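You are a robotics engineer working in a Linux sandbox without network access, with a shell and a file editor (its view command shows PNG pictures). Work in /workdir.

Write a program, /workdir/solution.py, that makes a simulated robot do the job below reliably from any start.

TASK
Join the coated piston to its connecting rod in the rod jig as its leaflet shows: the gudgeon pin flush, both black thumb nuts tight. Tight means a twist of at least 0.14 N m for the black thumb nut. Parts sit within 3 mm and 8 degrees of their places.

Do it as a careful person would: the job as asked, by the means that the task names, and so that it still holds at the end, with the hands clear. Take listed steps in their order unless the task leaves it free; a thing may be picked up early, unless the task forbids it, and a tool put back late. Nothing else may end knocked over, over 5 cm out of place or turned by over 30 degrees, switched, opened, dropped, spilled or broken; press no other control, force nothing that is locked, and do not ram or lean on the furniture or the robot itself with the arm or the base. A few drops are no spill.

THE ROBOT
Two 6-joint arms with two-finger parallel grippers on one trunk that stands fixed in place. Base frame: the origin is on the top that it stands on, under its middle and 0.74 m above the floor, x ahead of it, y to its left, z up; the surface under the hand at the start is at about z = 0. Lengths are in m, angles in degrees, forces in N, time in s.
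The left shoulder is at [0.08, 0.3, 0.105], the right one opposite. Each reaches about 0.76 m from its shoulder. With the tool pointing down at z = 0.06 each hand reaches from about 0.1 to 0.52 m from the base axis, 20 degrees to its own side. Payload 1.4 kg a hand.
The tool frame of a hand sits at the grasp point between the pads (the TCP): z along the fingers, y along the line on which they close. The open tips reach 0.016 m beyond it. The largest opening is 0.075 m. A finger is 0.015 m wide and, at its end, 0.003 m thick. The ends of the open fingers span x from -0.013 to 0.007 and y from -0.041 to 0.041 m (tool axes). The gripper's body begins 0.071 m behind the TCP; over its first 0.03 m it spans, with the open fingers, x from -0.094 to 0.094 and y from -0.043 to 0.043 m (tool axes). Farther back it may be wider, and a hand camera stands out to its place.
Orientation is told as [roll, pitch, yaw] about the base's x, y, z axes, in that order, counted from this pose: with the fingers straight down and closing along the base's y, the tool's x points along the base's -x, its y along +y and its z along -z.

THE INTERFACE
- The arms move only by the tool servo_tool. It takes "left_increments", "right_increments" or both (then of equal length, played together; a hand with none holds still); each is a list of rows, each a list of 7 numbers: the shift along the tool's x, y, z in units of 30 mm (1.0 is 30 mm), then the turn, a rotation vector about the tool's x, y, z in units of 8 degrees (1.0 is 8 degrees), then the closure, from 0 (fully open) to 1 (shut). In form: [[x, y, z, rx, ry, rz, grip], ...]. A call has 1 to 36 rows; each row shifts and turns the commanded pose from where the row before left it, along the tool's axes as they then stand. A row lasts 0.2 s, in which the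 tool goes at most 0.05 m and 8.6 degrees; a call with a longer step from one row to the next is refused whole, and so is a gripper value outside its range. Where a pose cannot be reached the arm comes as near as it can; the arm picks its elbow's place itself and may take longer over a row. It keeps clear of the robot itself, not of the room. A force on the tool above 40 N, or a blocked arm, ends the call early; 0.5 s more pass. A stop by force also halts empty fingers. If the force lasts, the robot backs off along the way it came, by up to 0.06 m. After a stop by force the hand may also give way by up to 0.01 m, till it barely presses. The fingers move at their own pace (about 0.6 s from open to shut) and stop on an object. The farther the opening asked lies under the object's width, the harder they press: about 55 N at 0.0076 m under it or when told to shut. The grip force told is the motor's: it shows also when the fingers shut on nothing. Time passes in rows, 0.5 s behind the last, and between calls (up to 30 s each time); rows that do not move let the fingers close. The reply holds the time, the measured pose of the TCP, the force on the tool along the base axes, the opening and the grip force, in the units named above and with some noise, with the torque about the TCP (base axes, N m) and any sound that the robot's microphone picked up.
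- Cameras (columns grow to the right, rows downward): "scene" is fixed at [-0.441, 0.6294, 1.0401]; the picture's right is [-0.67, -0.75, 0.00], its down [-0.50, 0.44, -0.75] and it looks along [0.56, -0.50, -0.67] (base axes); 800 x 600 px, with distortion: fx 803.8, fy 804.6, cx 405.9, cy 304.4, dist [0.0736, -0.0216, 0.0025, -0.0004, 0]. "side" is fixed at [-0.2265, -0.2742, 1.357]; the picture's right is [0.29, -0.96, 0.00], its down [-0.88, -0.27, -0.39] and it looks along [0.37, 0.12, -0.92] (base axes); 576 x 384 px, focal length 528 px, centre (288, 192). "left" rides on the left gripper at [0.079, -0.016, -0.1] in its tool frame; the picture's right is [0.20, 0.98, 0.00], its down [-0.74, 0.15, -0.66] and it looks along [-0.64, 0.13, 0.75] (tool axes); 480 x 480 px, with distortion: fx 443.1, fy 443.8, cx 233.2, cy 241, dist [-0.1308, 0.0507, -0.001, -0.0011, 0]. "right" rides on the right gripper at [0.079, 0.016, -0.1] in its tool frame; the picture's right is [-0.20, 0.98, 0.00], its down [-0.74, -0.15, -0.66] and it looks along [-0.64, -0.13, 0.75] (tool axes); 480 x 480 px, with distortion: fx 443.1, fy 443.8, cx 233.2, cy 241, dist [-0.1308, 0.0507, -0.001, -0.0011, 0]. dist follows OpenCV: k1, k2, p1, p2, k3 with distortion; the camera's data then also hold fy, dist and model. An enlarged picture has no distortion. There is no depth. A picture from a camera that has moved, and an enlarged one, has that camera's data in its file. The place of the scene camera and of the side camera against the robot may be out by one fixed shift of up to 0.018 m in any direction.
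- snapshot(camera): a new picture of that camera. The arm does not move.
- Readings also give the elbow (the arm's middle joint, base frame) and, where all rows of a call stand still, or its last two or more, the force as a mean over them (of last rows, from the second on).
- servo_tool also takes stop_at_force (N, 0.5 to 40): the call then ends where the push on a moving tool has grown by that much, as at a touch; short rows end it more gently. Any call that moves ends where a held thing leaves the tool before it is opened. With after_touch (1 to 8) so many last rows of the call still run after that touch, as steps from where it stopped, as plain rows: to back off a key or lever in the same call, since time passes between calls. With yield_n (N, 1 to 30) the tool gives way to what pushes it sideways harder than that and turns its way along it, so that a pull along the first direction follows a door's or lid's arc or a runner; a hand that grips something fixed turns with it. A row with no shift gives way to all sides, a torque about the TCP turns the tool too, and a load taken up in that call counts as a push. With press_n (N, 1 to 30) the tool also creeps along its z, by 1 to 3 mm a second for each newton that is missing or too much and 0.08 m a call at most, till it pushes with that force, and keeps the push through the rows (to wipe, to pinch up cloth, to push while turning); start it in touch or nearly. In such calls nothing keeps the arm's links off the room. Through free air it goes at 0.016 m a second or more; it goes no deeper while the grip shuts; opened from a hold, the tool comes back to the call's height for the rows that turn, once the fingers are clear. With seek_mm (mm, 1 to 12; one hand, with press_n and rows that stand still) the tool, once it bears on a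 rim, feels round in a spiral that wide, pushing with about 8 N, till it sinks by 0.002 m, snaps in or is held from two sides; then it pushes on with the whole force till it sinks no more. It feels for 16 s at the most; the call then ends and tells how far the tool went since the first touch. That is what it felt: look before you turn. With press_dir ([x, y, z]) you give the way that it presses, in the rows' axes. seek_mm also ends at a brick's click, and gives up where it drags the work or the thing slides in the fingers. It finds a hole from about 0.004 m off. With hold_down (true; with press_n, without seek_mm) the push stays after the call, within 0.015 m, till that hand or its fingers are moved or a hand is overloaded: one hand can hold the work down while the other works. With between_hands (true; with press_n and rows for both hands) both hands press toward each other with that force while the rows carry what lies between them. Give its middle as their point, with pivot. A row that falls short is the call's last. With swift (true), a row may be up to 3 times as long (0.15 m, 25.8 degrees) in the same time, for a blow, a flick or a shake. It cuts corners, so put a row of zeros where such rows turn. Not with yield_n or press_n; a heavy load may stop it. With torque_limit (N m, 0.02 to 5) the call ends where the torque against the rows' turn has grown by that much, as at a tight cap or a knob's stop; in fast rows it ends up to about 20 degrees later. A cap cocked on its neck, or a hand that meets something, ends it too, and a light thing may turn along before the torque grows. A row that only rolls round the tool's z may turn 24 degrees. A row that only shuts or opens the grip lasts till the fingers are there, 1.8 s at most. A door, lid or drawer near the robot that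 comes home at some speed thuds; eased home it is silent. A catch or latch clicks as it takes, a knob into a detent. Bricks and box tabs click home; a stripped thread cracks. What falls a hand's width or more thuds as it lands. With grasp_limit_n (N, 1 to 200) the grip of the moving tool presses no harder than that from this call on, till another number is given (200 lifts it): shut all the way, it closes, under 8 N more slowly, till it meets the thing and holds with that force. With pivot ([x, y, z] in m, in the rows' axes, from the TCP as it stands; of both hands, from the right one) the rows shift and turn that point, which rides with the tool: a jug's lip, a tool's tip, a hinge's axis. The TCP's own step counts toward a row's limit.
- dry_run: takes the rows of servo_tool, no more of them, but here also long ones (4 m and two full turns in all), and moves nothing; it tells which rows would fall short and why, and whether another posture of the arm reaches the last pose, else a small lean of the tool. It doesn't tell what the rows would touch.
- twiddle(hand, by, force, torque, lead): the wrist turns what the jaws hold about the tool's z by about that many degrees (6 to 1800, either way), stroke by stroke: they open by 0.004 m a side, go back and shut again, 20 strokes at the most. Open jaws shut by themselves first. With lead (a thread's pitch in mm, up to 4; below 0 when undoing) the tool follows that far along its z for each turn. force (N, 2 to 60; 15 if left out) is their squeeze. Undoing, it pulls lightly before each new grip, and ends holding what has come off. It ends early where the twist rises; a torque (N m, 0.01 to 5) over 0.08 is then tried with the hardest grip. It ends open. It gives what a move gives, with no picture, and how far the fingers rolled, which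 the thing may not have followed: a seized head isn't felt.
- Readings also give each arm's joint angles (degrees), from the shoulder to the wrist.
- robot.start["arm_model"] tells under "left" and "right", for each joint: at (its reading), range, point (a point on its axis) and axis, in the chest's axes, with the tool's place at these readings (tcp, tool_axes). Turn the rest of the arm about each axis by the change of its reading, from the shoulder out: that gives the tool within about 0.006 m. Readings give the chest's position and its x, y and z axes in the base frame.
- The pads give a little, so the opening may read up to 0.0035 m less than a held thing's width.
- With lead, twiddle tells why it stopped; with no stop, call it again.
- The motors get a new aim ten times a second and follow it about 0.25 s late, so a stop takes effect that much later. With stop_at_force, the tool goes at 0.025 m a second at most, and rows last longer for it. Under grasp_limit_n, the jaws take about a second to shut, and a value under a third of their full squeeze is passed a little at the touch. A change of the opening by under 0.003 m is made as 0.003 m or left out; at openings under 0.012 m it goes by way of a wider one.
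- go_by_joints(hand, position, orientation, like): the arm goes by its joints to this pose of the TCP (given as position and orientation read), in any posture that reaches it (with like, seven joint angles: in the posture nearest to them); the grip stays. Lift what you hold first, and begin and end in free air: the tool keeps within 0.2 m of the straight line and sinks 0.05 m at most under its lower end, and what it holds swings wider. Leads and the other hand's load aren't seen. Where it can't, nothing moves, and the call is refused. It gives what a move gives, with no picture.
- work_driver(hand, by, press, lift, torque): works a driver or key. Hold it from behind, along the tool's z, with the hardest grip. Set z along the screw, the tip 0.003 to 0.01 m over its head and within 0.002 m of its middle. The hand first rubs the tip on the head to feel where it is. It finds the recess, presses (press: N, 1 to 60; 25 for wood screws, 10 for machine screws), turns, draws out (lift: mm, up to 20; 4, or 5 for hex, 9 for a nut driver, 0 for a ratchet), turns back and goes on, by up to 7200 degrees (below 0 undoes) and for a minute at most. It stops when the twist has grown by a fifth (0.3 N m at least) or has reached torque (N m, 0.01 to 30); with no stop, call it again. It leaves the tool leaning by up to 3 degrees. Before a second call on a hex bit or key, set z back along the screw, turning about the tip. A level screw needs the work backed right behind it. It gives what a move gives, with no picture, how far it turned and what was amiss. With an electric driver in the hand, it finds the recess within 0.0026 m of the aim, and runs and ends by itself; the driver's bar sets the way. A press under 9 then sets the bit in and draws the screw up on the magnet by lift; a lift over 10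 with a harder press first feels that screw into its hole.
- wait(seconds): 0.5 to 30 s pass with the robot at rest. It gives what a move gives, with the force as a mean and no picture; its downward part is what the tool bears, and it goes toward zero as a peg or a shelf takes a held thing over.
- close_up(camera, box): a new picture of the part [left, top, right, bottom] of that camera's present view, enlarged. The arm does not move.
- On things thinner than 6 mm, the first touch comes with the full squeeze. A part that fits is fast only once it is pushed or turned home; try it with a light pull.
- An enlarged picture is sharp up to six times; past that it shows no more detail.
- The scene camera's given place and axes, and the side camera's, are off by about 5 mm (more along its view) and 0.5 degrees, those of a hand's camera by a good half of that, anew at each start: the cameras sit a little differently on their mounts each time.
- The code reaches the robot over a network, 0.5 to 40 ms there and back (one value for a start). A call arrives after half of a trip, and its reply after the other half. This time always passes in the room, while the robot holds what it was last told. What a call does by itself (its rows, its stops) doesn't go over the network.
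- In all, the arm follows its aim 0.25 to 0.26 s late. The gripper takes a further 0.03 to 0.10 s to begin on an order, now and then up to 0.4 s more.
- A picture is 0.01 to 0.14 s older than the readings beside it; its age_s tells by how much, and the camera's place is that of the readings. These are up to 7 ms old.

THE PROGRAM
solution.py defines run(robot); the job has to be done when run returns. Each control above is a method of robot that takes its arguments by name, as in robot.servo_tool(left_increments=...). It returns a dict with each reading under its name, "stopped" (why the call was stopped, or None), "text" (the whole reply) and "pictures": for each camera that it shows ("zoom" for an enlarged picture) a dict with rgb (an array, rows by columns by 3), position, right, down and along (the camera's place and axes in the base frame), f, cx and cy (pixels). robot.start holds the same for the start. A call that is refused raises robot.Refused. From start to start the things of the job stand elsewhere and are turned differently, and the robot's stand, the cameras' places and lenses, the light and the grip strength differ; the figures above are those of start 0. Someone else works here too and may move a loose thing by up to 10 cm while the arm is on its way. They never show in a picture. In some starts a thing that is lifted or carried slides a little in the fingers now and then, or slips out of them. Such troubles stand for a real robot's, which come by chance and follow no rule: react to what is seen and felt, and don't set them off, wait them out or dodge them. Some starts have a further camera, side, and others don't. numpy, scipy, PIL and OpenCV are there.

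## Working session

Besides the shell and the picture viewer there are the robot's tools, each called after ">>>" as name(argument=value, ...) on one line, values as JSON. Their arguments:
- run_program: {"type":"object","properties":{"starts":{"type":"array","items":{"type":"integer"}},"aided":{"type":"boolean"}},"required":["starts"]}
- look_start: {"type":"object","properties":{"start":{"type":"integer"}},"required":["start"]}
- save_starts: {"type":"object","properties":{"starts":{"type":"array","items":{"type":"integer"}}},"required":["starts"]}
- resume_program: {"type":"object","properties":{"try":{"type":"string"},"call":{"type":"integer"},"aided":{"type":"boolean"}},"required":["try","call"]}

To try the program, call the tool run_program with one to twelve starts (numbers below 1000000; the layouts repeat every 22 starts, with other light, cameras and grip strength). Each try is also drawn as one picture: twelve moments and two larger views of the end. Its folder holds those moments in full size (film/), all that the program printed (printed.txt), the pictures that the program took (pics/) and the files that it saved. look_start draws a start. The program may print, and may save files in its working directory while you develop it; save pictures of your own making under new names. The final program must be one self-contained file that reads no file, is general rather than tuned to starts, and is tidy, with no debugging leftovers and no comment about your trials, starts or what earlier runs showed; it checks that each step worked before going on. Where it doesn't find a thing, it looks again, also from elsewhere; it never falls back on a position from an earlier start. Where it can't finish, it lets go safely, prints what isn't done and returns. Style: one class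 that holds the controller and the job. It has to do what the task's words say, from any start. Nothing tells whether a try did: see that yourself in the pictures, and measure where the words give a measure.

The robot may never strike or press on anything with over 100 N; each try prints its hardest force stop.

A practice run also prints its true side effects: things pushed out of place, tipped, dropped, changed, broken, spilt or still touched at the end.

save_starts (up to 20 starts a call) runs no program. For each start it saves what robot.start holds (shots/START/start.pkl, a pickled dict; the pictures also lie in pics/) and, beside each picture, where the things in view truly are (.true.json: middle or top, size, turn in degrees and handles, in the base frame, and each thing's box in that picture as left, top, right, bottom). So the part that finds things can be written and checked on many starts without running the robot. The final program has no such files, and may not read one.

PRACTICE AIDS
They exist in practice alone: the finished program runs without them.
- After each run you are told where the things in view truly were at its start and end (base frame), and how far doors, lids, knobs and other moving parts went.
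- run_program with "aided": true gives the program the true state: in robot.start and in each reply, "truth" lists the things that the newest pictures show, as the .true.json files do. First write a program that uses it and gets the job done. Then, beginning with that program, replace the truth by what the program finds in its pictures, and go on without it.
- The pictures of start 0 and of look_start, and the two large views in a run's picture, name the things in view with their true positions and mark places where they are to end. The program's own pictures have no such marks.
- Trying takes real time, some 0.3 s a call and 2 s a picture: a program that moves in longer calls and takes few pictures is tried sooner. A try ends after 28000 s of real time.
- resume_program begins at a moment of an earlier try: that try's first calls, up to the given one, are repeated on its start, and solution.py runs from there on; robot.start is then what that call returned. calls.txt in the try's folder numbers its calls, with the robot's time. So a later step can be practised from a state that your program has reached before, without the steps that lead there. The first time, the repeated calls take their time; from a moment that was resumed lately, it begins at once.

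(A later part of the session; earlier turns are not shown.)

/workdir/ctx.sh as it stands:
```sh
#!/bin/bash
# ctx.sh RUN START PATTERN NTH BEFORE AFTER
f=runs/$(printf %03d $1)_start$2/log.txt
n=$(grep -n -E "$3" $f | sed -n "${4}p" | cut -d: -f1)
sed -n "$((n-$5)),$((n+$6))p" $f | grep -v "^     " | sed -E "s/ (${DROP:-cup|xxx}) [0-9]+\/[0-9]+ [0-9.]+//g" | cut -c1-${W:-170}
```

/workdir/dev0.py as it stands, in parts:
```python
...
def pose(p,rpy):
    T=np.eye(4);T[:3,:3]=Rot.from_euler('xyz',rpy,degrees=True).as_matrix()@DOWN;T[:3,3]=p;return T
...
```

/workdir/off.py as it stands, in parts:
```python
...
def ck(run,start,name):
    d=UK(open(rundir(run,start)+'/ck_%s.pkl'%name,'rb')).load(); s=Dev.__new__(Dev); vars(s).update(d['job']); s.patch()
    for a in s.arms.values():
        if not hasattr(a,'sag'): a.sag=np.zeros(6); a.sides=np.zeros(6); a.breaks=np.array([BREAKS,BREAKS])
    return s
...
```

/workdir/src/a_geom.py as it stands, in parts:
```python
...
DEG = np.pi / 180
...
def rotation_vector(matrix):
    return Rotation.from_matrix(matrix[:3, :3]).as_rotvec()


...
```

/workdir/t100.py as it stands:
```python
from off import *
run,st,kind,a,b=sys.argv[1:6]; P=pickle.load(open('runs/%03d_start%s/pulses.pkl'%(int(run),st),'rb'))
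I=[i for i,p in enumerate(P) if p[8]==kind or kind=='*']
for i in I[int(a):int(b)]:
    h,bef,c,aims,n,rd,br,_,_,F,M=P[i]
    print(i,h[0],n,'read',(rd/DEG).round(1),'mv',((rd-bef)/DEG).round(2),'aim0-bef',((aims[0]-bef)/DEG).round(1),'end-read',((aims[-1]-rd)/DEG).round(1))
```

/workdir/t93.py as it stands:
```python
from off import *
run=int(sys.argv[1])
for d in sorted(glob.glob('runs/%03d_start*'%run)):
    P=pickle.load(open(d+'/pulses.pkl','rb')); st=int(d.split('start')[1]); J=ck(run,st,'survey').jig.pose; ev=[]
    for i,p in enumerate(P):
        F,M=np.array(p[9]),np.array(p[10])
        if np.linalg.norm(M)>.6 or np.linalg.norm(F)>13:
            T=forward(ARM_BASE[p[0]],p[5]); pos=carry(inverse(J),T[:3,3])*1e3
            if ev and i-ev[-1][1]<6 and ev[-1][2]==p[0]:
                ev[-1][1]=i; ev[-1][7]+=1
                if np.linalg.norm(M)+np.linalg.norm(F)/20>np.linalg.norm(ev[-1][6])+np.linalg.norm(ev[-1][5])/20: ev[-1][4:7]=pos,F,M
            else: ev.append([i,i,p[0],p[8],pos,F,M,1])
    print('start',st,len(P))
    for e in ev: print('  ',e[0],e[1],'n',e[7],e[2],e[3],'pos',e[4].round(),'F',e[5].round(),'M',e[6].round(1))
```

>>> run_program(starts=[22,26,29,31,33,37,39,40,46,56,58,59])

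```text
start 22: the program ran to its end; ended at 2617 s after 1683 calls; force stops 0; side effects: none; picture: runs/033_start22/film.png
truly, at the start (base frame, m): 
truly, at the end (base frame, m): crown guard middle [0.345, -0.11, 0.016], turned 74.0 degrees; coated piston middle [0.345, -0.11, 0.034], turned 179.0 degrees; connecting rod middle [0.345, -0.11, 0.086], turned 180.0 degrees; gudgeon pin middle [0.346, -0.111, 0.04], turned 179.0 degrees; bearing shell middle [0.344, -0.111, 0.103], turned 180.0 degrees; shell keeper middle [0.344, -0.111, 0.113], turned 180.0 degrees; bearing shell middle [0.344, -0.111, 0.123], turned 0.0 degrees; rod cap middle [0.344, -0.111, 0.125], turned -180.0 degrees; black thumb nut middle [0.315, -0.11, 0.139], turned 168.0 degrees; black thumb nut middle [0.371, -0.11, 0.14], turned 152.0 degrees; wide bright piston middle [0.327, 0.285, 0.023], turned 10.0 degrees; narrow bright piston middle [0.245, 0.285, 0.02], turned -20.0 degrees; narrow bright piston middle [0.327, 0.38, 0.02], turned -130.0 degrees; wide bright piston middle [0.245, 0.38, 0.023], turned -65.0 degrees; ribbed parts rest middle [0.27, -0.338, 0.005], turned -86.0 degrees; steel piston pin middle [0.322, -0.58, 0.167], turned 0.0 degrees
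At the piston: the piston is not where it was.
At the piston: the hand was held up on its way to the piston.
At the journal: the spool is not where it was.
The piston is on its rod: the pin is flush and both nuts are tight.
cpu 501

start 26: the program ran to its end; ended at 2273 s after 1456 calls; force stops 0; side effects: none; picture: runs/033_start26/film.png
truly, at the start (base frame, m): 
truly, at the end (base frame, m): crown guard middle [0.295, -0.06, 0.016], turned -90.0 degrees; coated piston middle [0.295, -0.06, 0.034], turned -1.0 degrees; connecting rod middle [0.295, -0.06, 0.086], turned -180.0 degrees; gudgeon pin middle [0.295, -0.061, 0.04], turned 0.0 degrees; bearing shell middle [0.294, -0.061, 0.103], turned 0.0 degrees; shell keeper middle [0.294, -0.061, 0.112], turned 0.0 degrees; bearing shell middle [0.294, -0.061, 0.123], turned -180.0 degrees; rod cap middle [0.294, -0.06, 0.125], turned 0.0 degrees; black thumb nut middle [0.322, -0.06, 0.14], turned -167.0 degrees; black thumb nut middle [0.266, -0.06, 0.139], turned 141.0 degrees; wide bright piston middle [0.277, 0.335, 0.023], turned 10.0 degrees; steel piston pin middle [0.272, -0.53, 0.167], turned 0.0 degrees; steel piston pin middle [0.346, -0.53, 0.167], turned 0.0 degrees; ribbed parts rest middle [0.215, -0.26, 0.005], turned -90.0 degrees; grey pin tray middle [0.29, -0.55, 0.143], turned 0.0 degrees; steel piston pin middle [0.309, -0.57, 0.167], turned 0.0 degrees
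At the gudgeon pin: the pin is not in the hand.
The piston is on its rod: the pin is flush and both nuts are tight.
cpu 425

start 29: the program ran to its end; ended at 2231 s after 1447 calls; force stops 0; side effects: none; picture: runs/033_start29/film.png
truly, at the start (base frame, m): 
truly, at the end (base frame, m): crown guard middle [0.295, -0.06, 0.016], turned -162.0 degrees; coated piston middle [0.296, -0.06, 0.034], turned 0.0 degrees; connecting rod middle [0.296, -0.06, 0.086], turned -180.0 degrees; gudgeon pin middle [0.295, -0.061, 0.04], turned 180.0 degrees; bearing shell middle [0.296, -0.06, 0.103], turned 0.0 degrees; shell keeper middle [0.296, -0.061, 0.113], turned -180.0 degrees; bearing shell middle [0.295, -0.06, 0.123], turned -180.0 degrees; rod cap middle [0.295, -0.06, 0.125], turned 179.0 degrees; black thumb nut middle [0.324, -0.06, 0.139], turned 149.0 degrees; black thumb nut middle [0.268, -0.06, 0.14], turned 44.0 degrees; wide bright piston middle [0.277, 0.335, 0.023], turned 10.0 degrees; steel piston pin middle [0.346, -0.53, 0.167], turned 0.0 degrees; steel piston pin middle [0.272, -0.53, 0.167], turned 0.0 degrees; narrow bright piston middle [0.195, 0.335, 0.02], turned -20.0 degrees; narrow bright piston middle [0.277, 0.43, 0.02], turned -130.0 degrees; ribbed parts rest middle [0.215, -0.26, 0.005], turned -90.0 degrees
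The piston is on its rod: the pin is flush and both nuts are tight.
cpu 399

start 31: the program ran to its end; ended at 2919 s after 2137 calls; force stops 0; side effects: none; picture: runs/033_start31/film.png
truly, at the start (base frame, m): 
truly, at the end (base frame, m): crown guard middle [0.345, -0.11, 0.016], turned -80.0 degrees; coated piston middle [0.345, -0.11, 0.034], turned 180.0 degrees; connecting rod middle [0.345, -0.11, 0.086], turned 179.0 degrees; gudgeon pin middle [0.345, -0.11, 0.04], turned 0.0 degrees; bearing shell middle [0.344, -0.11, 0.103], turned 179.0 degrees; shell keeper middle [0.344, -0.11, 0.112], turned 179.0 degrees; bearing shell middle [0.344, -0.11, 0.123], turned 179.0 degrees; rod cap middle [0.344, -0.11, 0.125], turned -1.0 degrees; black thumb nut middle [0.316, -0.11, 0.139], turned 70.0 degrees; black thumb nut middle [0.372, -0.11, 0.14], turned 14.0 degrees; wide bright piston middle [0.327, 0.285, 0.023], turned 10.0 degrees; narrow bright piston middle [0.245, 0.285, 0.02], turned -20.0 degrees; narrow bright piston middle [0.327, 0.38, 0.02], turned -130.0 degrees; wide bright piston middle [0.245, 0.38, 0.023], turned -65.0 degrees; ribbed parts rest middle [0.265, -0.31, 0.005], turned -90.0 degrees; steel piston pin middle [0.322, -0.58, 0.167], turned 0.0 degrees
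At the rod: the rod has slid in the fingers.
At the rod: the rod is not in the hand.
At the rod: the rod is not in the hand.
The piston is on its rod: the pin is flush and both nuts are tight.
cpu 506

start 33: the program ran to its end; ended at 2713 s after 1747 calls; force stops 0; side effects: none; picture: runs/033_start33/film.png
truly, at the start (base frame, m): 
truly, at the end (base frame, m): crown guard middle [0.295, -0.06, 0.015], turned 49.0 degrees; coated piston middle [0.295, -0.06, 0.033], turned 179.0 degrees; connecting rod middle [0.295, -0.06, 0.086], turned -179.0 degrees; gudgeon pin middle [0.295, -0.06, 0.04], turned 0.0 degrees; bearing shell middle [0.296, -0.06, 0.103], turned 1.0 degrees; shell keeper middle [0.296, -0.06, 0.112], turned 1.0 degrees; bearing shell middle [0.296, -0.06, 0.123], turned -180.0 degrees; rod cap middle [0.296, -0.06, 0.125], turned 180.0 degrees; black thumb nut middle [0.268, -0.06, 0.14], turned 161.0 degrees; black thumb nut middle [0.324, -0.06, 0.139], turned -34.0 degrees; wide bright piston middle [0.277, 0.335, 0.023], turned 10.0 degrees; steel piston pin middle [0.272, -0.53, 0.167], turned 0.0 degrees; steel piston pin middle [0.346, -0.53, 0.167], turned 0.0 degrees; narrow bright piston middle [0.195, 0.335, 0.02], turned -20.0 degrees; ribbed parts rest middle [0.215, -0.26, 0.005], turned -90.0 degrees; grey pin tray middle [0.29, -0.55, 0.143], turned 0.0 degrees
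At the piston: the piston is not where it was.
At the gudgeon pin: the pin is not in the hand.
At the gudgeon pin: the pin is not in the hand.
The piston is on its rod: the pin is flush and both nuts are tight.
cpu 652

start 37: the program ran to its end; ended at 2232 s after 1470 calls; force stops 0; side effects: none; picture: runs/033_start37/film.png
truly, at the start (base frame, m): 
truly, at the end (base frame, m): crown guard middle [0.345, -0.21, 0.016], turned -153.0 degrees; coated piston middle [0.345, -0.21, 0.034], turned 0.0 degrees; connecting rod middle [0.345, -0.21, 0.086], turned -180.0 degrees; gudgeon pin middle [0.345, -0.21, 0.04], turned 180.0 degrees; bearing shell middle [0.346, -0.21, 0.103], turned -180.0 degrees; shell keeper middle [0.346, -0.21, 0.112], turned -179.0 degrees; bearing shell middle [0.345, -0.21, 0.123], turned 0.0 degrees; rod cap middle [0.345, -0.21, 0.125], turned -180.0 degrees; black thumb nut middle [0.374, -0.21, 0.139], turned 164.0 degrees; black thumb nut middle [0.318, -0.21, 0.14], turned -124.0 degrees; wide bright piston middle [0.245, 0.28, 0.023], turned -65.0 degrees; narrow bright piston middle [0.327, 0.28, 0.02], turned -130.0 degrees; wide bright piston middle [0.327, 0.185, 0.023], turned 10.0 degrees; narrow bright piston middle [0.245, 0.185, 0.02], turned -20.0 degrees; ribbed parts rest middle [0.265, -0.41, 0.005], turned -90.0 degrees; marking pallet middle [0.345, 0.46, 0.045], turned -90.0 degrees
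The piston is on its rod: the pin is flush and both nuts are tight.
cpu 395

start 39: the program ran to its end; ended at 2130 s after 1358 calls; force stops 0; side effects: none; picture: runs/033_start39/film.png
truly, at the start (base frame, m): 
truly, at the end (base frame, m): crown guard middle [0.295, -0.06, 0.016], turned -88.0 degrees; coated piston middle [0.295, -0.06, 0.034], turned 180.0 degrees; connecting rod middle [0.295, -0.06, 0.086], turned -180.0 degrees; gudgeon pin middle [0.295, -0.06, 0.04], turned 0.0 degrees; bearing shell middle [0.296, -0.06, 0.103], turned 0.0 degrees; shell keeper middle [0.296, -0.06, 0.112], turned 0.0 degrees; bearing shell middle [0.296, -0.06, 0.123], turned 179.0 degrees; rod cap middle [0.296, -0.06, 0.125], turned 0.0 degrees; black thumb nut middle [0.268, -0.06, 0.14], turned -147.0 degrees; black thumb nut middle [0.324, -0.06, 0.139], turned -31.0 degrees; wide bright piston middle [0.277, 0.335, 0.023], turned 10.0 degrees; steel piston pin middle [0.346, -0.53, 0.167], turned 0.0 degrees; steel piston pin middle [0.272, -0.53, 0.167], turned 0.0 degrees; narrow bright piston middle [0.195, 0.335, 0.02], turned -20.0 degrees; narrow bright piston middle [0.277, 0.43, 0.02], turned -130.0 degrees; grey pin tray middle [0.29, -0.55, 0.143], turned 0.0 degrees
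The piston is on its rod: the pin is flush and both nuts are tight.
cpu 391

start 40: the program ran to its end; ended at 2730 s after 1643 calls; force stops 0; side effects: none; picture: runs/033_start40/film.png
truly, at the start (base frame, m): 
truly, at the end (base frame, m): crown guard middle [0.345, -0.21, 0.016], turned 110.0 degrees; coated piston middle [0.345, -0.21, 0.034], turned -180.0 degrees; connecting rod middle [0.345, -0.21, 0.086], turned 179.0 degrees; gudgeon pin middle [0.345, -0.211, 0.04], turned 180.0 degrees; bearing shell middle [0.346, -0.21, 0.103], turned -1.0 degrees; shell keeper middle [0.346, -0.211, 0.112], turned 179.0 degrees; bearing shell middle [0.346, -0.21, 0.123], turned 180.0 degrees; rod cap middle [0.345, -0.21, 0.125], turned -1.0 degrees; black thumb nut middle [0.374, -0.21, 0.139], turned 116.0 degrees; black thumb nut middle [0.318, -0.21, 0.14], turned 102.0 degrees; wide bright piston middle [0.245, 0.28, 0.023], turned -65.0 degrees; narrow bright piston middle [0.327, 0.28, 0.02], turned -130.0 degrees; wide bright piston middle [0.327, 0.185, 0.023], turned 10.0 degrees; narrow bright piston middle [0.245, 0.185, 0.02], turned -20.0 degrees; ribbed parts rest middle [0.265, -0.41, 0.005], turned -90.0 degrees; marking pallet middle [0.345, 0.46, 0.045], turned -90.0 degrees
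At the rod: the rod is not in the hand.
At the gudgeon pin: the pin is not in the hand.
At the gudgeon pin: the hand was held up on its way to the pin.
At the far nut: the nut is not where it was.
The piston is on its rod: the pin is flush and both nuts are tight.
cpu 502

start 46: the program ran to its end; ended at 2452 s after 1611 calls; force stops 0; side effects: none; picture: runs/033_start46/film.png
truly, at the start (base frame, m): 
truly, at the end (base frame, m): crown guard middle [0.345, -0.21, 0.016], turned -89.0 degrees; coated piston middle [0.345, -0.21, 0.034], turned 180.0 degrees; connecting rod middle [0.345, -0.21, 0.086], turned 180.0 degrees; gudgeon pin middle [0.345, -0.21, 0.04], turned 0.0 degrees; bearing shell middle [0.346, -0.21, 0.103], turned 0.0 degrees; shell keeper middle [0.346, -0.21, 0.112], turned 180.0 degrees; bearing shell middle [0.346, -0.211, 0.123], turned 179.0 degrees; rod cap middle [0.346, -0.211, 0.125], turned 180.0 degrees; black thumb nut middle [0.374, -0.21, 0.139], turned 14.0 degrees; black thumb nut middle [0.318, -0.21, 0.14], turned 10.0 degrees; wide bright piston middle [0.245, 0.28, 0.023], turned -65.0 degrees; narrow bright piston middle [0.327, 0.28, 0.02], turned -130.0 degrees; wide bright piston middle [0.327, 0.185, 0.023], turned 10.0 degrees; narrow bright piston middle [0.245, 0.185, 0.02], turned -20.0 degrees; ribbed parts rest middle [0.265, -0.41, 0.005], turned -90.0 degrees; marking pallet middle [0.345, 0.46, 0.045], turned -90.0 degrees
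At the piston: the piston is not in the hand.
At the rod: the hand was held up on its way to the rod.
The piston is on its rod: the pin is flush and both nuts are tight.
cpu 437

start 56: the program ran to its end; ended at 2860 s after 1827 calls; force stops 0; side effects: none; picture: runs/033_start56/film.png
truly, at the start (base frame, m): 
truly, at the end (base frame, m): crown guard middle [0.295, -0.16, 0.016], turned -9.0 degrees; coated piston middle [0.295, -0.16, 0.034], turned -180.0 degrees; connecting rod middle [0.296, -0.16, 0.086], turned -180.0 degrees; gudgeon pin middle [0.295, -0.16, 0.04], turned -180.0 degrees; bearing shell middle [0.296, -0.16, 0.103], turned -180.0 degrees; shell keeper middle [0.296, -0.161, 0.112], turned -180.0 degrees; bearing shell middle [0.296, -0.161, 0.123], turned -180.0 degrees; rod cap middle [0.296, -0.16, 0.125], turned 180.0 degrees; black thumb nut middle [0.324, -0.16, 0.139], turned 80.0 degrees; black thumb nut middle [0.268, -0.16, 0.14], turned 134.0 degrees; narrow bright piston middle [0.277, 0.33, 0.02], turned -130.0 degrees; wide bright piston middle [0.277, 0.235, 0.023], turned 10.0 degrees; narrow bright piston middle [0.195, 0.235, 0.02], turned -20.0 degrees; mask plate middle [0.407, 0.272, 0.013], turned -90.0 degrees; ribbed parts rest middle [0.215, -0.36, 0.005], turned -90.0 degrees; marking pallet middle [0.295, 0.51, 0.045], turned -90.0 degrees
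At the cup: the hand was held up on its way to the cup.
At the rod: the hand was held up on its way to the rod.
At the lower shell: the shell is not in the hand.
At the lower shell: the shell is not in the hand.
At the journal: the spool is not where it was.
At the far nut: the nut is not in the hand.
The piston is on its rod: the pin is flush and both nuts are tight.
cpu 495

start 58: the program ran to its end; ended at 2740 s after 1796 calls; force stops 0; side effects: none; picture: runs/033_start58/film.png
truly, at the start (base frame, m): 
truly, at the end (base frame, m): crown guard middle [0.345, -0.11, 0.016], turned -25.0 degrees; coated piston middle [0.346, -0.11, 0.034], turned 0.0 degrees; connecting rod middle [0.345, -0.11, 0.086], turned 1.0 degrees; gudgeon pin middle [0.345, -0.11, 0.04], turned 180.0 degrees; bearing shell middle [0.346, -0.11, 0.103], turned -179.0 degrees; shell keeper middle [0.346, -0.111, 0.112], turned 1.0 degrees; bearing shell middle [0.346, -0.11, 0.123], turned -179.0 degrees; rod cap middle [0.345, -0.11, 0.125], turned 1.0 degrees; black thumb nut middle [0.318, -0.11, 0.14], turned -38.0 degrees; black thumb nut middle [0.374, -0.11, 0.139], turned -155.0 degrees; wide bright piston middle [0.327, 0.285, 0.023], turned 10.0 degrees; narrow bright piston middle [0.245, 0.285, 0.02], turned -20.0 degrees; narrow bright piston middle [0.327, 0.38, 0.02], turned -130.0 degrees; wide bright piston middle [0.245, 0.38, 0.023], turned -65.0 degrees; ribbed parts rest middle [0.265, -0.31, 0.005], turned -90.0 degrees; steel piston pin middle [0.322, -0.58, 0.167], turned 0.0 degrees
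At the rod: the rod is not in the hand.
At the far nut: the nut is not in the hand.
The piston is on its rod: the pin is flush and both nuts are tight.
cpu 539

start 59: the program ran to its end; ended at 2918 s after 2005 calls; force stops 0; side effects: none; picture: runs/033_start59/film.png
truly, at the start (base frame, m): 
truly, at the end (base frame, m): crown guard middle [0.345, -0.21, 0.016], turned -155.0 degrees; coated piston middle [0.345, -0.21, 0.034], turned -1.0 degrees; connecting rod middle [0.345, -0.21, 0.086], turned 180.0 degrees; gudgeon pin middle [0.345, -0.211, 0.04], turned 179.0 degrees; bearing shell middle [0.346, -0.21, 0.103], turned 0.0 degrees; shell keeper middle [0.346, -0.21, 0.112], turned 180.0 degrees; bearing shell middle [0.346, -0.21, 0.123], turned -1.0 degrees; rod cap middle [0.346, -0.21, 0.125], turned 179.0 degrees; black thumb nut middle [0.374, -0.21, 0.139], turned 28.0 degrees; black thumb nut middle [0.318, -0.21, 0.14], turned -135.0 degrees; wide bright piston middle [0.245, 0.28, 0.023], turned -65.0 degrees; narrow bright piston middle [0.327, 0.28, 0.02], turned -130.0 degrees; narrow bright piston middle [0.245, 0.185, 0.02], turned -20.0 degrees; wide bright piston middle [0.327, 0.185, 0.023], turned 10.0 degrees; ribbed parts rest middle [0.265, -0.41, 0.005], turned -90.0 degrees; marking pallet middle [0.345, 0.46, 0.045], turned -90.0 degrees
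At the cup: the hand was held up on its way to the cup.
At the lower shell: the shell is not in the hand.
At the far nut: the nut is not in the hand.
The piston is on its rod: the pin is flush and both nuts are tight.
cpu 488
```

```bash
cd /workdir; for f in runs/033_start*/log.txt; do awk -v f=$f '/^PICK/{p=$2" "$3" "$4" "$5; n=NR; s=""} /held thing left/{s="SLIP "$5" "$6} /grip .* 0.0 ->/{g=$5} /^TROUBLE.*not in the hand/{split(f,a,"/"); print a[2], p, "line+" NR-n, s, "w="g}' $f; done; timeout 300 python t93.py 33 | grep -B1 "^   "; W=150 ./ctx.sh 33 22 "held up on its way to the piston" 1 14 4; grep "^PICK\|ASIDE" runs/033_start22/log.txt | cut -c1-100
```

```text
033_start26 pin gudgeon pin right line+10 SLIP row 8 w=15.1
033_start31 rod rod left 14.8 line+10 SLIP row 12 w=60.1
033_start33 pin gudgeon pin left line+10 SLIP row 1 w=0.0
033_start33 pin gudgeon pin right line+11 SLIP row 13 w=15.1
033_start40 rod rod left 17.8 line+11 SLIP row 6 w=60.1
033_start40 pin gudgeon pin right line+17 SLIP row 2 w=15.1
033_start46 piston piston right 19.3 line+10 SLIP row 13 w=50.9
033_start56 shell lower shell right line+9  w=0.0
033_start56 shell RELAY right 15.4 line+10 SLIP row 6 w=37.9
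033_start56 nut far nut right line+10 SLIP row 10 w=18.9
033_start58 rod rod left 17.2 line+12 SLIP row 5 w=60.2
033_start58 nut far nut right line+11 SLIP row 7 w=19.4
033_start59 shell lower shell right line+11 SLIP row 5 w=20.7
033_start59 nut far nut right line+11 SLIP row 7 w=17.9
start 22 922
   168 168 n 1 left None pos [123. 172.  20.] F [12. -4.  2.] M [-0.   0.1 -0. ]
--
start 31 1181
   220 225 n 2 left rod pos [ 15.   4. 137.] F [-4.  1. -1.] M [0.1 0.  0.6]
   238 238 n 1 left rod pos [ 16.   2. 136.] F [-2. -1. -1.] M [-0.   0.   0.6]
--
start 58 1035
   297 297 n 1 right rod pos [ 21.  -8. 138.] F [-2. -0. -2.] M [ 0.1 -0.1 -0.6]
start 59 1163
   497 501 n 5 right None pos [ 11. -47.  47.] F [ 3. -4.  4.] M [-0.7  0.1  0.1]
  bearings #73 l None  AFTER !pis* 3/802 1.7 jig 70/476 6.1 jig 68/202 5.1
  ident piston True 0.45 #74 score 0.52 shown 1.00 colour 0.99 around 0.00 [100.84 156.59   0.95]
regrouped; missing []
 open_up piston right 12.7 room 2.0 1s
PICK piston piston right 17.6 at [101.09 156.69   0.22] tilts [25, 25] tcp [-4.16 -1.37 45.07] z [ 0.4   0.13 -0.91] x [-0.86 -0.28 -0.42] way [0. 0. 
  grip right 61.5 -> 60.6 0.0
  #75 r   pis 68/773 7.8
  settle True 1 8.2 -> [ 0.09 -0.14 -1.66 |-0.27 -0.06  0.12] F [0.3, 4.1, 2.2]
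  #76 r   pis 70/949 3.2
  STOPPED right None ['right hand out of reach, approached as far as the arm can']
  settle False 1 7.6 -> [-3.27  0.93 -6.95 |-0.22  0.07  0.47] F [-0.2, -0.1, 1.1]
  #77 r   pis 69/917 2.7
  STOPPED right None ['right hand out of reach, approached as far as the arm can']
  settle False 2 6.9 -> [-1.71  1.11 -6.32 |-0.13  0.11  0.14] F [-0.8, -3.1, -0.7]
TROUBLE the hand was held up on its way to the piston
REGROUP piston
  ident piston True 0.5 #79 score 0.54 shown 1.00 colour 0.99 around 0.00 [101.13 156.58  -1.01]
regrouped; missing []
 open_up piston right 11.7 room 2.0 1s
PICK cup cup right 17.0 at [325.84  69.91   0.09] tilts [14, 15] tcp [-2.77  0.   22.34] z [ 0.26  0
PICK piston piston right 19.4 at [167.24 129.97   0.54] tilts [20, 20] tcp [-3.85  1.27 45.44] z [ 0
PICK piston piston right 17.6 at [101.09 156.69   0.22] tilts [25, 25] tcp [-4.16 -1.37 45.07] z [ 0
PICK piston piston right 16.6 at [101.23 156.36   0.36] tilts [24, 25] tcp [-4.16  1.37 45.07] z [ 0
PICK rod rod left 14.8 at [408.39  74.31   7.88] tilts [6, 95] tcp [ 0.   10.66 90.07] z [ 0.   -1. 
PICK pin gudgeon pin right 15.0 at [ 150.3  -186.11    8.16] tilts [13, 31] tcp [-6.22 17.66 10.78] 
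PICK shell lower shell right 18.9 at [161.25 -22.27  19.64] tilts [26, 23] tcp [8.71 0.   1.64] z [ 
PICK spool journal right 18.9 at [ 323.77 -233.19   19.92] tilts [17, 19] tcp [-4.06  0.    3.84] z 
PICK spool RELAY right 16.6 at [ 328.28 -231.28   15.3 ] tilts [39, 31] tcp [ -0.89 -15.22   5.05] z
PICK spool journal right 20.6 at [339.34  70.27  16.07] tilts [7, 34] tcp [-4.92  0.    2.66] z [ 0.
PICK shell upper shell right 13.4 at [ 449.86 -242.91    0.23] tilts [14, 14] tcp [  3.16   0.   -29
PICK cap RELAY right 18.3 at [ 487.47 -171.38    0.07] tilts [0, 0] tcp [-2.5  0.  26. ] z [ 0.  0. 
PICK cap cap right 19.3 at [199.2  -67.75   0.11] tilts [20, 19] tcp [24.34  0.   21.05] z [ 0.34  0
PICK nut near nut right 18.0 at [ 249.67 -176.76    0.05] tilts [14, 13] tcp [-5.59 -3.23 22.62] z [
PICK nut far nut right 17.9 at [ 355.35 -348.35    0.02] tilts [14, 15] tcp [-5.59 -3.23 22.62] z [ 
```

```bash
cd /workdir && for x in "40 pin" "46 rod" "56 rod" "56 cup" "59 cup"; do set -- $x; echo "== $x"; W=135 ./ctx.sh 33 $1 "held up on its way to the $2" 1 9 0; done
```

```text
== 40 pin
 open_up pin right 13.2 room 2.0 15s
PICK pin gudgeon pin right 16.6 at [179.29  57.3    8.26] tilts [7, 49] tcp [-8.2  18.    6.88] z [ 0.77  0.   -0.64] x [ 0. -1. -0.] w
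  grip right 26.0 -> 26.0 0.1
  #194 r   pin* 53/238 8.4
  settle True 0 1.8 -> [-0.46  1.69 -0.53 | 0.25  0.22  0.04] F [-1.8, -0.8, -0.6]
  #195 r   pin* 45/222 7.6
  settle False 1 7.2 -> [ 1.31  5.01 -4.74 | 1.17 -0.82  0.19] F [1.1, 1.8, 3.5]
  #196 r   pin 55/229 3.3
  settle False 1 7.1 -> [ 1.32  5.93 -3.55 | 0.72 -0.68  0.72] F [3.8, 2.4, 3.7]
TROUBLE the hand was held up on its way to the pin
== 46 rod
 open_up rod right 11.1 room 2.0 1s
PICK rod RELAY right 16.4 at [395.68 -19.81   7.81] tilts [5, 5] tcp [ 0.   12.15 28.94] z [ 0.   -1.    0.09] x [ 0.   -0.09 -1.  ] wa
  grip right 32.4 -> 32.9 0.1
  #115 r   rod 64/469 5.3
  settle True 10 16.1 -> [-0.27  0.86  0.07 | 0.15 -0.38  0.18] F [0.3, 0.8, 0.2]
  #116 r   rod 65/425 1.3
  settle False 14 2.7 -> [ 2.29  1.17  2.96 |-0.04  0.60 -0.12] F [2.7, 0.9, -0.9]
  #117 r   rod 63/411 2.4
  settle False 1 3.6 -> [-0.28 -0.15 -5.12 |-0.64  0.73  0.08] F [3.4, 2.4, 1.1]
TROUBLE the hand was held up on its way to the rod
== 56 rod
 open_up rod left 14.2 room 2.0 1s
PICK rod rod left 15.1 at [344.89  20.76   7.78] tilts [5, 95] tcp [ 0.   10.44 87.58] z [ 0.   -1.    0.09] x [ 0.   -0.09 -1.  ] way 
  grip left 71.0 -> 71.0 0.1
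  #115 l   rod 56/344 2.1
  settle True 2 6.1 -> [-0.93  0.41 -1.27 | 0.13  0.07 -0.05] F [-8.1, 5.3, -2.5]
  #116 l   rod 56/491 1.0
  settle False 20 2.9 -> [-1.23  0.54 -2.91 | 0.24 -0.38 -0.13] F [-7.6, 5.0, -1.9]
  #117 l   rod 57/564 0.5
  settle False 14 3.0 -> [-3.01  2.86 -6.48 | 0.16  0.33  0.02] F [0.9, -0.1, 1.4]
TROUBLE the hand was held up on its way to the rod
== 56 cup
  #41 r   jig 50/70 1.2
  settle True 0 1.6 -> [ 0.19  0.80  1.37 | 0.58 -0.16  0.10] F [-0.4, -0.7, -1.9]
  #42 r   jig 60/84 0.5
  STOPPED right None ['right hand out of reach, approached as far as the arm can']
  STOPPED right None ['right hand out of reach, approached as far as the arm can']
  settle False 2 11.0 -> [-0.98 -1.14 -8.20 |-0.33 -0.03  0.54] F [-0.6, 2.4, 1.8]
  #43 r   jig 58/83 1.1
  STOPPED right None ['right hand out of reach, approached as far as the arm can']
  settle False 2 8.1 -> [-1.05 -2.28 -8.04 |-0.61  0.04  0.40] F [-0.1, 0.6, 1.5]
TROUBLE the hand was held up on its way to the cup
== 59 cup
 open_up cup right 10.2 room 2.0 8s
PICK cup cup right 17.0 at [ 464.65 -130.69    0.11] tilts [14, 15] tcp [-2.77  0.   22.34] z [ 0.26  0.   -0.97] x [-0.97  0.   -0.26]
  grip right 68.0 -> 67.9 0.1
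  #30 r  
  settle True 1 2.2 -> [ 0.07  0.77 -0.84 |-0.01 -0.30  0.28] F [-3.6, -1.7, -1.7]
  #31 r  
  settle True 8 3.8 -> [-0.13 -0.24  0.33 |-0.11  0.05  0.05] F [-1.0, -1.7, 0.8]
  #32 r  
  settle False 20 0.8 -> [ 3.35  2.10  3.77 | 0.50 -0.91  0.13] F [-4.4, -1.1, -2.4]
TROUBLE the hand was held up on its way to the cup
```

```bash
cd /workdir && python t100.py 33 59 '*' 24 62 | cut -c1-200 | awk '{$1=$1};1' | sed -E 's/read \[[^]]*\]//' | tail -26; W=150 ./ctx.sh 33 33 "pin is not in the hand" 1 11 3; W=150 ./ctx.sh 33 56 "shell is not in the hand" 1 10 6
```

```text
36 r 2  mv [ 0. 0. -0.55 0.23 -0.17 -0. ] aim0-bef [ 0.2 0.2 -1.6 0.1 -1.3 0. ] end-read [ 0.2 0.2 0.2 -0.2 0.1 0. ]
37 r 4  mv [ 0. -0.01 -0.01 -0. 0. 0.29] aim0-bef [ 0.2 0.2 -0.3 0.1 0. 1. ] end-read [ 0.2 0.2 -0.3 0.1 0. 0.2]
38 r 2  mv [ 0.02 0.03 0.08 0.03 -0.03 0.02] aim0-bef [0.2 0.2 2.2 0.1 0. 0.2] end-read [ 0.2 0.1 -0.2 0. 0.1 0.2]
39 r 2  mv [-0.02 0.01 -0.56 0.35 0.03 -0.02] aim0-bef [0.2 0.2 2.2 0.1 0. 0.2] end-read [ 0.2 0.2 0.4 -0.3 0. 0.2]
40 r 2  mv [ 0.02 1.09 -0.05 0.61 0.02 0.02] aim0-bef [ 0.2 3. -0.3 1.6 0. 0.2] end-read [ 0.2 -0.7 -0.3 -0.4 0. 0.2]
41 r 2  mv [-0.06 -0.11 -0.49 0.02 -0.03 -0.01] aim0-bef [ 0.2 -3. -0.3 -1.1 -1.1 0.2] end-read [ 0.3 -0. 0.2 -0.1 0. 0.2]
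42 r 2  mv [ 0.09 -0.11 0.57 0.17 0.17 0.02] aim0-bef [ 0.3 -2.9 2.6 0.1 1. 0.2] end-read [ 0.2 0.1 -0.8 -0.1 -0.1 0.2]
43 r 2  mv [ 0.02 -0.18 -0.18 -0.31 -0.3 -0.02] aim0-bef [ 0.2 -3.3 -0.3 -1.9 -1.7 0.2] end-read [ 0.2 0.1 -0.1 0.1 0.2 0.2]
44 r 2  mv [ 0.05 -0.03 0.01 0.04 -0.16 0.02] aim0-bef [ 0.2 -2.9 -0.3 0.1 -1.1 0.2] end-read [ 0.1 0.1 -0.3 0. 0.2 0.2]
45 r 4  mv [-0.4 0.03 0. 0.09 0.49 -0.03] aim0-bef [-0.9 0.2 -0.3 0.1 1.1 0.1] end-read [-0.3 0.1 -0.3 -0. 0. 0.1]
46 r 2  mv [-0. -0.07 -0.16 -0.03 -0.13 0.01] aim0-bef [-0.3 -3. -0.3 -1.4 -1.4 0.1] end-read [-0.2 0.2 -0.1 0. 0. 0.1]
47 r 2  mv [ 0. 0.02 0.31 0.02 -0.06 0. ] aim0-bef [-0.2 0.2 2.1 -1.4 -1.2 0.1] end-read [-0.3 0.1 -0.6 0. 0. 0.1]
48 r 2  mv [-0.01 -0.35 0.11 -0.65 0.02 0.02] aim0-bef [-0.3 -3.2 -0.3 -2. 0. 0.1] end-read [-0.2 0.4 -0.4 0.6 0. 0.1]
49 r 2  mv [-0.05 0.05 0.69 0.02 0.06 -0.02] aim0-bef [-0.2 0.2 2.2 0.1 0. 0.1] end-read [-0.2 0.1 -0.9 0. -0. 0.1]
50 r 2  mv [-0.01 -0.04 -0.77 -0.16 -0.02 0.01] aim0-bef [-0.2 0.2 -2.3 0.1 0. 0.1] end-read [-0.2 0.2 0.2 0.2 0. 0.1]
51 r 2  mv [-0.07 0. 1.14 0.17 0. -0.01] aim0-bef [-0.2 0.2 2.2 1.2 0. 0.1] end-read [-0.1 0.2 -1.3 -0. 0. 0.1]
52 r 19  mv [-0.09 -0.04 -8.71 9.42 0.04 -0.11] aim0-bef [ -0.2 -0.6 -10.2 10.5 0. 0.1] end-read [-0.1 -0.6 -0.5 0.4 -0. 0.2]
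53 r 18  mv [-20.86 -56.59 22.86 8.66 13.71 -64.43] aim0-bef [-21.2 -57.4 23.8 9. 14.4 -65.1] end-read [-0.2 0.2 -0.1 -0.3 0.1 -0.2]
54 r 16  mv [ 19.12 35.47 -20.3 -1.4 14.15 103.73] aim0-bef [ 19.5 37. -22.6 -0.8 14.8 104.6] end-read [ 0.2 0.4 -1.3 0.6 0.1 0.3]
55 r 16  mv [ -19.65 -35.6 20.24 0.85 -13.39 -103.97] aim0-bef [ -19.7 -35.9 20.9 0.6 -14.3 -104.4] end-read [ 0.2 0.7 -0.3 -0.2 -0.4 0.1]
56 r 3  mv [ 0.06 0.01 0.01 -0.01 -0.01 -0.02] aim0-bef [ 0.2 0.7 -0.3 -0.2 -0.4 0.1] end-read [ 0.1 0.7 -0.3 -0.2 -0.3 0.1]
57 r 18  mv [ 21.06 56.21 -23.82 -7.61 13.19 -68.83] aim0-bef [ 21.6 57.6 -25.2 -8. 13.8 -69.6] end-read [ 0.3 0.3 -0.4 0.3 0. -0.2]
58 r 10  mv [ 0.39 0.48 5. -4.99 0.39 -0.4 ] aim0-bef [ 0.5 1.8 5.6 -5.5 1.2 -0.5] end-read [ 0.2 0.2 -0.4 0.2 0.2 -0.1]
59 r 7  mv [-0.31 0.48 2.3 -2.87 0.14 0.04] aim0-bef [-0.7 1.6 3.4 -3.5 0.9 -0.1] end-read [-0.1 0.1 0.1 0. 0.2 -0.1]
60 r 2  mv [-0.08 1.15 -0.52 0.96 0.03 -0.03] aim0-bef [-0.1 3. -0.2 1.4 -0.8 -0.1] end-read [-0.1 -0.7 0.3 -0.7 0. -0.1]
61 r 2  mv [ 0.02 0. -0.26 0.12 -0.01 0.03] aim0-bef [-0.1 -2.1 -0.2 -1.1 0.1 -0.1] end-read [-0.1 0. 0. -0.1 0.1 -0.1]
 open_up pin right 1.7 room 1.2 7s
PICK pin gudgeon pin left 12.5 at [204.45 -35.17   8.46] tilts [23, 40] tcp [ -8.81 -18.    10.49] z [ 0.64 -0.   -0.77] x [ 0.  1. -0.] way [-0. -1. 
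  grip left 26.0 -> 25.6 0.0
  #172 l   jig 70/463 3.4 pin 68/222 14.4
  settle True 0 0.5 -> [-0.14  0.18 -0.34 | 0.38 -0.17  0.09] F [0.6, 0.8, -1.2]
  #173 l [-84.58 -7.79 -19.83 |-17.71  4.89 147.23]  jig 63/482 3.1 pin* 65/227 5.1
  settle True 13 2.3 -> [-0.28 -0.09 -0.31 |-0.09 -0.29 -0.27] F [-0.7, 0.2, -0.5]
  #174 l [-83.84 -8.09 -20.67 |-13.89  2.75 148.44]  jig 63/492 2.7 pin 64/220 6.2
  settle True 9 1.8 -> [-0.42 -0.23  0.19 | 0.28  0.27  0.07] F [-0.6, -2.6, 0.5]
  STOPPED left stopped in row 1 (left hand): the held thing left the tool; the commanded pose is now the measured one []
  grip left 0.0 -> 0.0 8.6
TROUBLE the pin is not in the hand
REGROUP gudgeon pin
  grip left 22.0 -> 22.0 0.0
  ident pin False 0.5 #176 score 0.37 shown 0.86 colour 0.51 around 0.26 [225.46 -42.27   8.26]
 open_up shell right 13.6 room 2.0 3s
PICK shell lower shell right 18.4 at [ 237.74 -189.44   21.55] tilts [21, 28] tcp [-19.85   0.     0.53] z [ 0.5  -0.   -0.87] x [-0.87  0.   -0.5 ] w
  grip right 30.8 -> 31.0 0.0
  #242 r   jig 62/709 0.6 she 72/254 4.7
  settle True 1 2.9 -> [-0.54  0.47 -0.84 | 0.33  0.65  0.06] F [-0.8, 0.4, 0.3]
  #243 r   jig 61/588 1.1 she 69/237 0.5
  settle True 5 2.8 -> [-0.17 -0.44 -0.26 | 0.18 -0.62 -0.04] F [-1.5, -2.2, -0.7]
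  #244 r   jig 60/503 1.9 !she* 15/299 1.2
  settle True 4 1.3 -> [-0.09 -0.06 -0.10 | 0.09 -0.57  0.09] F [0.4, 1.3, 0.4]
  grip right 0.0 -> 0.0 28.7
TROUBLE the shell is not in the hand
REGROUP lower shell
  grip right 26.8 -> 27.0 0.0
  ident shell True 0.5 #246 score 0.70 shown 1.00 colour 0.87 around 0.00 [ 205.07 -201.29   11.11]
regrouped; missing []
 open_up shell right 13.2 room 2.0 4s
 open_up shell right 9.1 room 2.0 1s
```

View /workdir/runs/033_start22/film.png

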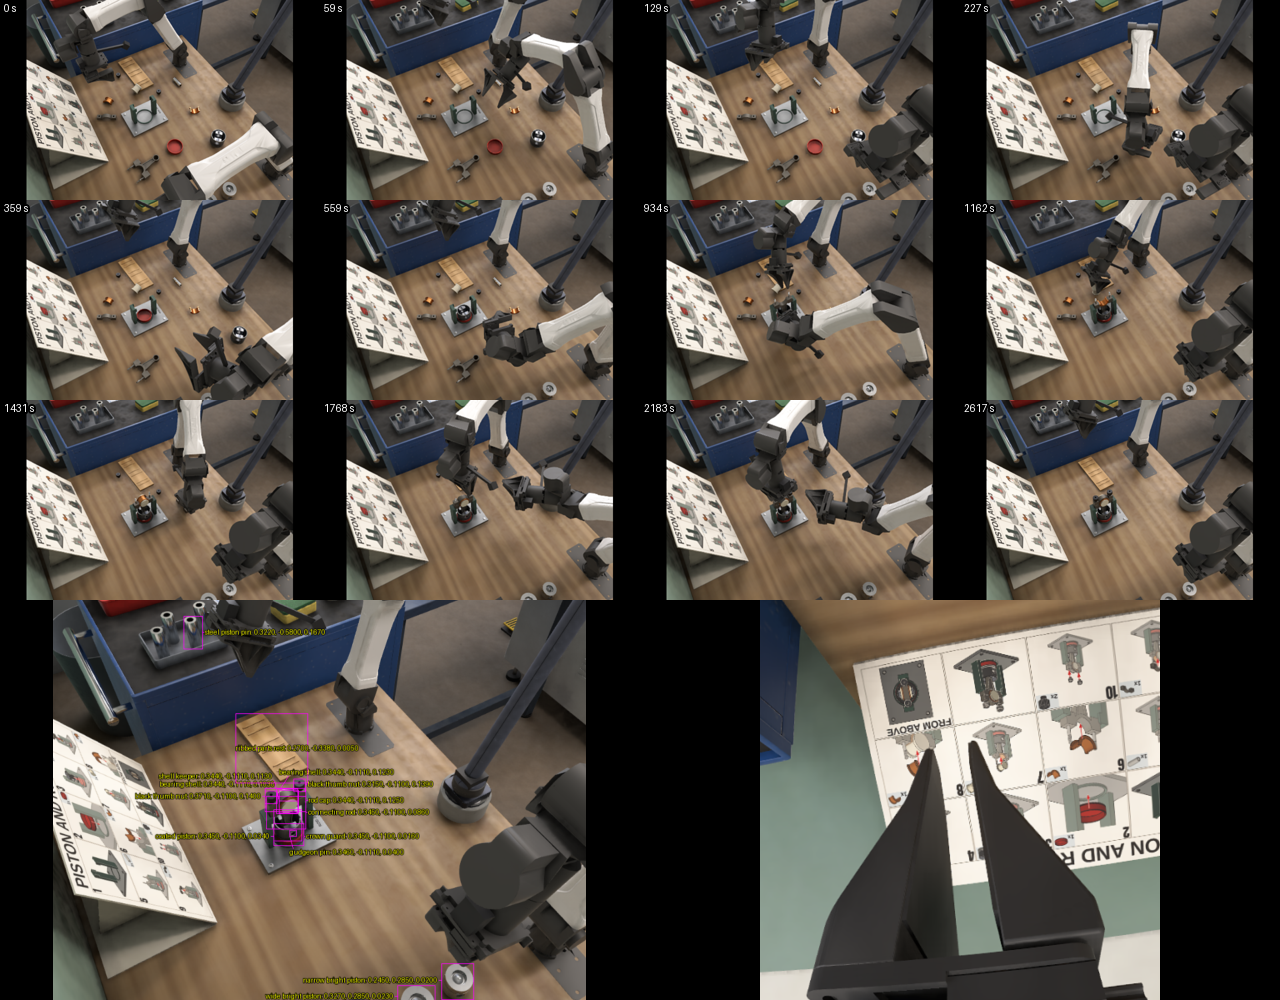

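```bash
cd /workdir && W=170 ./ctx.sh 33 22 "spool is not where" 1 7 18; python - <<'E'
from off import *
j=ck(33,22,'survey'); print({k:((v[1][:3,3]*1e3).round(),(rotation_vector(v[1])/DEG).round()) for k,v in j.room.items()}); print(j.jig.pose[:3,3]); print([(p.kind,(p.pose[:3,3]*1e3).round()) for p in j.parts])
E
sed -n '213,222p' src/g_look.py; grep -n "find_tray" src/*.py; sed -n 1,28p src/h_parts.py;  sed -n 88,137p src/h_parts.py
```

```text
CHECKPOINT lower shell call 758 t 1083.3 cpu 248
 open_up spool right 14.5 room 2.0 1s
PICK spool journal right 18.9 at [ 323.77 -233.19   19.92] tilts [17, 19] tcp [-4.06  0.    3.84] z [ 0.34  0.   -0.94] x [-0.94  0.   -0.34] way [0. 0. 1.] cpu 249
  grip right 40.5 -> 40.6 0.0
  #283 r   jig 70/107 5.0 spo 76/319 3.3
  settle True 0 1.0 -> [-0.81 -0.05  0.53 | 0.10  0.39 -0.22] F [-1.4, 0.5, -1.5]
  #284 r   jig 68/150 5.4 !spo* 19/256 9.2
TROUBLE the spool is not where it was
REGROUP journal
  ident spool True 0.5 #286 score 0.71 shown 1.00 colour 0.95 around 0.00 [ 328.44 -231.7    13.86]
regrouped; missing []
 open_up spool right 14.3 room 2.0 1s
 open_up spool right 10.9 room 2.0 1s
PICK spool RELAY right 16.6 at [ 328.28 -231.28   15.3 ] tilts [39, 31] tcp [ -0.89 -15.22   5.05] z [ 0.11  0.77 -0.63] x [-0.13  0.64  0.75] way None cpu 267
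  grip right 42.1 -> 40.6 0.0
  #287 r   spo 63/352 3.7
  settle True 2 3.7 -> [ 0.32  0.31 -0.87 |-0.05  0.24  0.16] F [1.0, 0.9, -0.2]
  #288 r   spo 55/337 1.6
  settle True 5 2.9 -> [ 0.55 -0.45 -0.31 |-0.02 -0.23 -0.40] F [0.8, -0.1, -0.9]
  #289 r   spo 56/333 1.5
  settle True 11 1.0 -> [-0.09  0.28  0.10 |-0.12 -0.33 -0.17] F [1.1, -0.7, -1.0]
  grip right 0.0 -> 31.0 12.1
  #290 r   jig 61/145 3.0 spo 63/319 0.7
  #291 r   spo 78/314 0.2
  settle True 3 4.6 -> [ 1.49 -0.54 -0.24 |-0.46  0.25  0.24] F [-2.3, -2.1, -0.6]
  grip right 38.1 -> 38.0 0.0
{'furniture': (array([ 359., -100.,    0.]), array([ 0.,  0., -0.])), 'leaflet': (array([ 551., -213.,    1.]), array([-0.,  0., -1.])), 'tray': (array([ 279., -329.,    1.]), array([-0.,  1.,  3.]))}
[ 0.36 -0.1   0.  ]
[('cup', array([326.,  70.,   0.])), ('piston', array([167., 130.,   1.])), ('rod', array([408.,  74.,   8.])), ('shell', array([ 450., -243.,    0.])), ('shell', array([161., -22.,  20.])), ('spool', array([ 324., -233.,   20.])), ('cap', array([ 487., -171.,    0.])), ('pin', array([ 150., -186.,    8.])), ('nut', array([ 250., -177.,    0.])), ('nut', array([ 355., -348.,    0.]))]
    def find_tray(self, view):
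        usual = self.jig.pose @ frame((-0.082, -0.205, 0))
        if 'tray' not in self.room and len(visible_edges(view, [(TRAY, usual)], [], 4)[0]) > 150:
            best = search(view, TRAY, [usual @ turned(EZ, yaw) for yaw in range(-6, 7, 3)], [], FLAT, 0.04)[0]
            if best.score > 0.5:
                self.room['tray'] = (TRAY, lowered(view.pose[:3, 3], TRAY, best.pose))

    def park(self, hand):
        return self.travel(hand, PARKED)

src/g_look.py:213:    def find_tray(self, view):
src/h_parts.py:93:        self.find_tray(view)

    # ------------------------------------------------------------ finding the parts

    def prepare(self, view):
        """Adds to a view its colours, and marks the pixels that show known things."""
        view.screens = view.screens + [(POSTS, self.jig.pose)] + self.things(self.jig)
        view.colours = colour_maps(view, self.wood[view.camera])
        view.known = silhouette(view, view.screens + [self.room['furniture'], self.room['leaflet']], 3)
        plate = silhouette(view, [(JIG, self.jig.pose)], 2) & ~view.known
        if plate.any():
            lines, scale = np.zeros(plate.shape, np.uint8), pixels_per_metre(view, self.jig.pose[:3, 3])
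            for spot in project(view, visible_edges(view, [(JIG, self.jig.pose)], [], 2)[0]):
                cv2.circle(lines, spot.round().astype(int), int(2 * MM * scale) + 1, 1, -1)
            differs = standing_out(view, scale) * (lines == 0)
            for colour in ('grey', 'black', 'white'):
                view.colours[colour][plate] *= differs[plate]
        for likeness in view.colours.values():
            likeness *= ~view.known

    def floors(self, shape, pose):
        """The heights that a part can rest on where it is: the table's, and the plate's or the tray's if it is over them."""
        floors = [0.0]
        for (support, place), height in (((JIG, self.jig.pose), PLATE), (self.room.get('tray', (TRAY, None)), TRAY_HEIGHT)):
            if place is not None:
                over = np.abs(carry(inverse(place) @ pose, shape.points)[:, :2]) < support.points[:, :2].max(0) + 3 * MM
                floors += [height * MM] * int(over.all(1).any())
        return floors

                    self.take_bearings(hand)
                    self.identify(hand, parts[0], quest_for(hunch.kind, 'again'), hunch.pose)

    def examine(self, view, manner='usual'):
        """Finds those missing parts that a new view shows."""
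        self.find_tray(view)
        self.prepare(view)
        for part in self.missing():
            quest = quest_for(part.kind, manner)
            likeliest = self.candidates(view, part.kind, quest)[:2]
            if any(self.identify(view.camera, part, quest, each.pose) for each in likeliest):
                self.place_view(view)
                self.prepare(view)

    def scan(self, hand, cells, manner):
        """Looks for the missing parts at some spots of the table; gives the spots that were not seen."""
        if self.missing() and len(cells):
            for view in self.scanning_views(hand, cells):
                cells = cells[~self.cells_shown(view, cells, view.screens)]
                self.examine(view, manner)
                if manner == 'thorough':
                    self.follow_up(hand)
                if not self.missing():
                    break
        return cells

    def survey(self):
        """Finds the jig, learns both arms' errors from it and finds the parts."""
        self.find_jig()
        self.room['unseen'] = (WORK_AREA, self.jig.pose)
        cells = self.table_cells()
        for hand in HANDS:
            for view in self.calibrating_views(hand):
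                cells = cells[~self.cells_shown(view, cells, view.screens)]
                self.examine(view)
            near = cells[:, 1] > (0.05 if hand == 'left' else -1)
            cells = np.r_[cells[~near], self.scan(hand, cells[near], 'usual')]
            self.park(hand)
        self.recover()

    def recover(self, spot=None):
        """Looks for the missing parts, in any turn that they can lie in: round a spot first, then all over the table."""
        self.room['unseen'] = (WORK_AREA, self.jig.pose)
        everywhere = self.table_cells()
        near = [] if spot is None else everywhere[np.linalg.norm((everywhere - spot)[:, :2], axis=1) < 0.125]
        for cells in (near, everywhere):
            for hand in HANDS if len(near) and spot[1] > 0.05 else HANDS[::-1]:
                if self.missing() and len(cells):
                    cells = self.scan(hand, cells, 'thorough')
                    self.park(hand)
```

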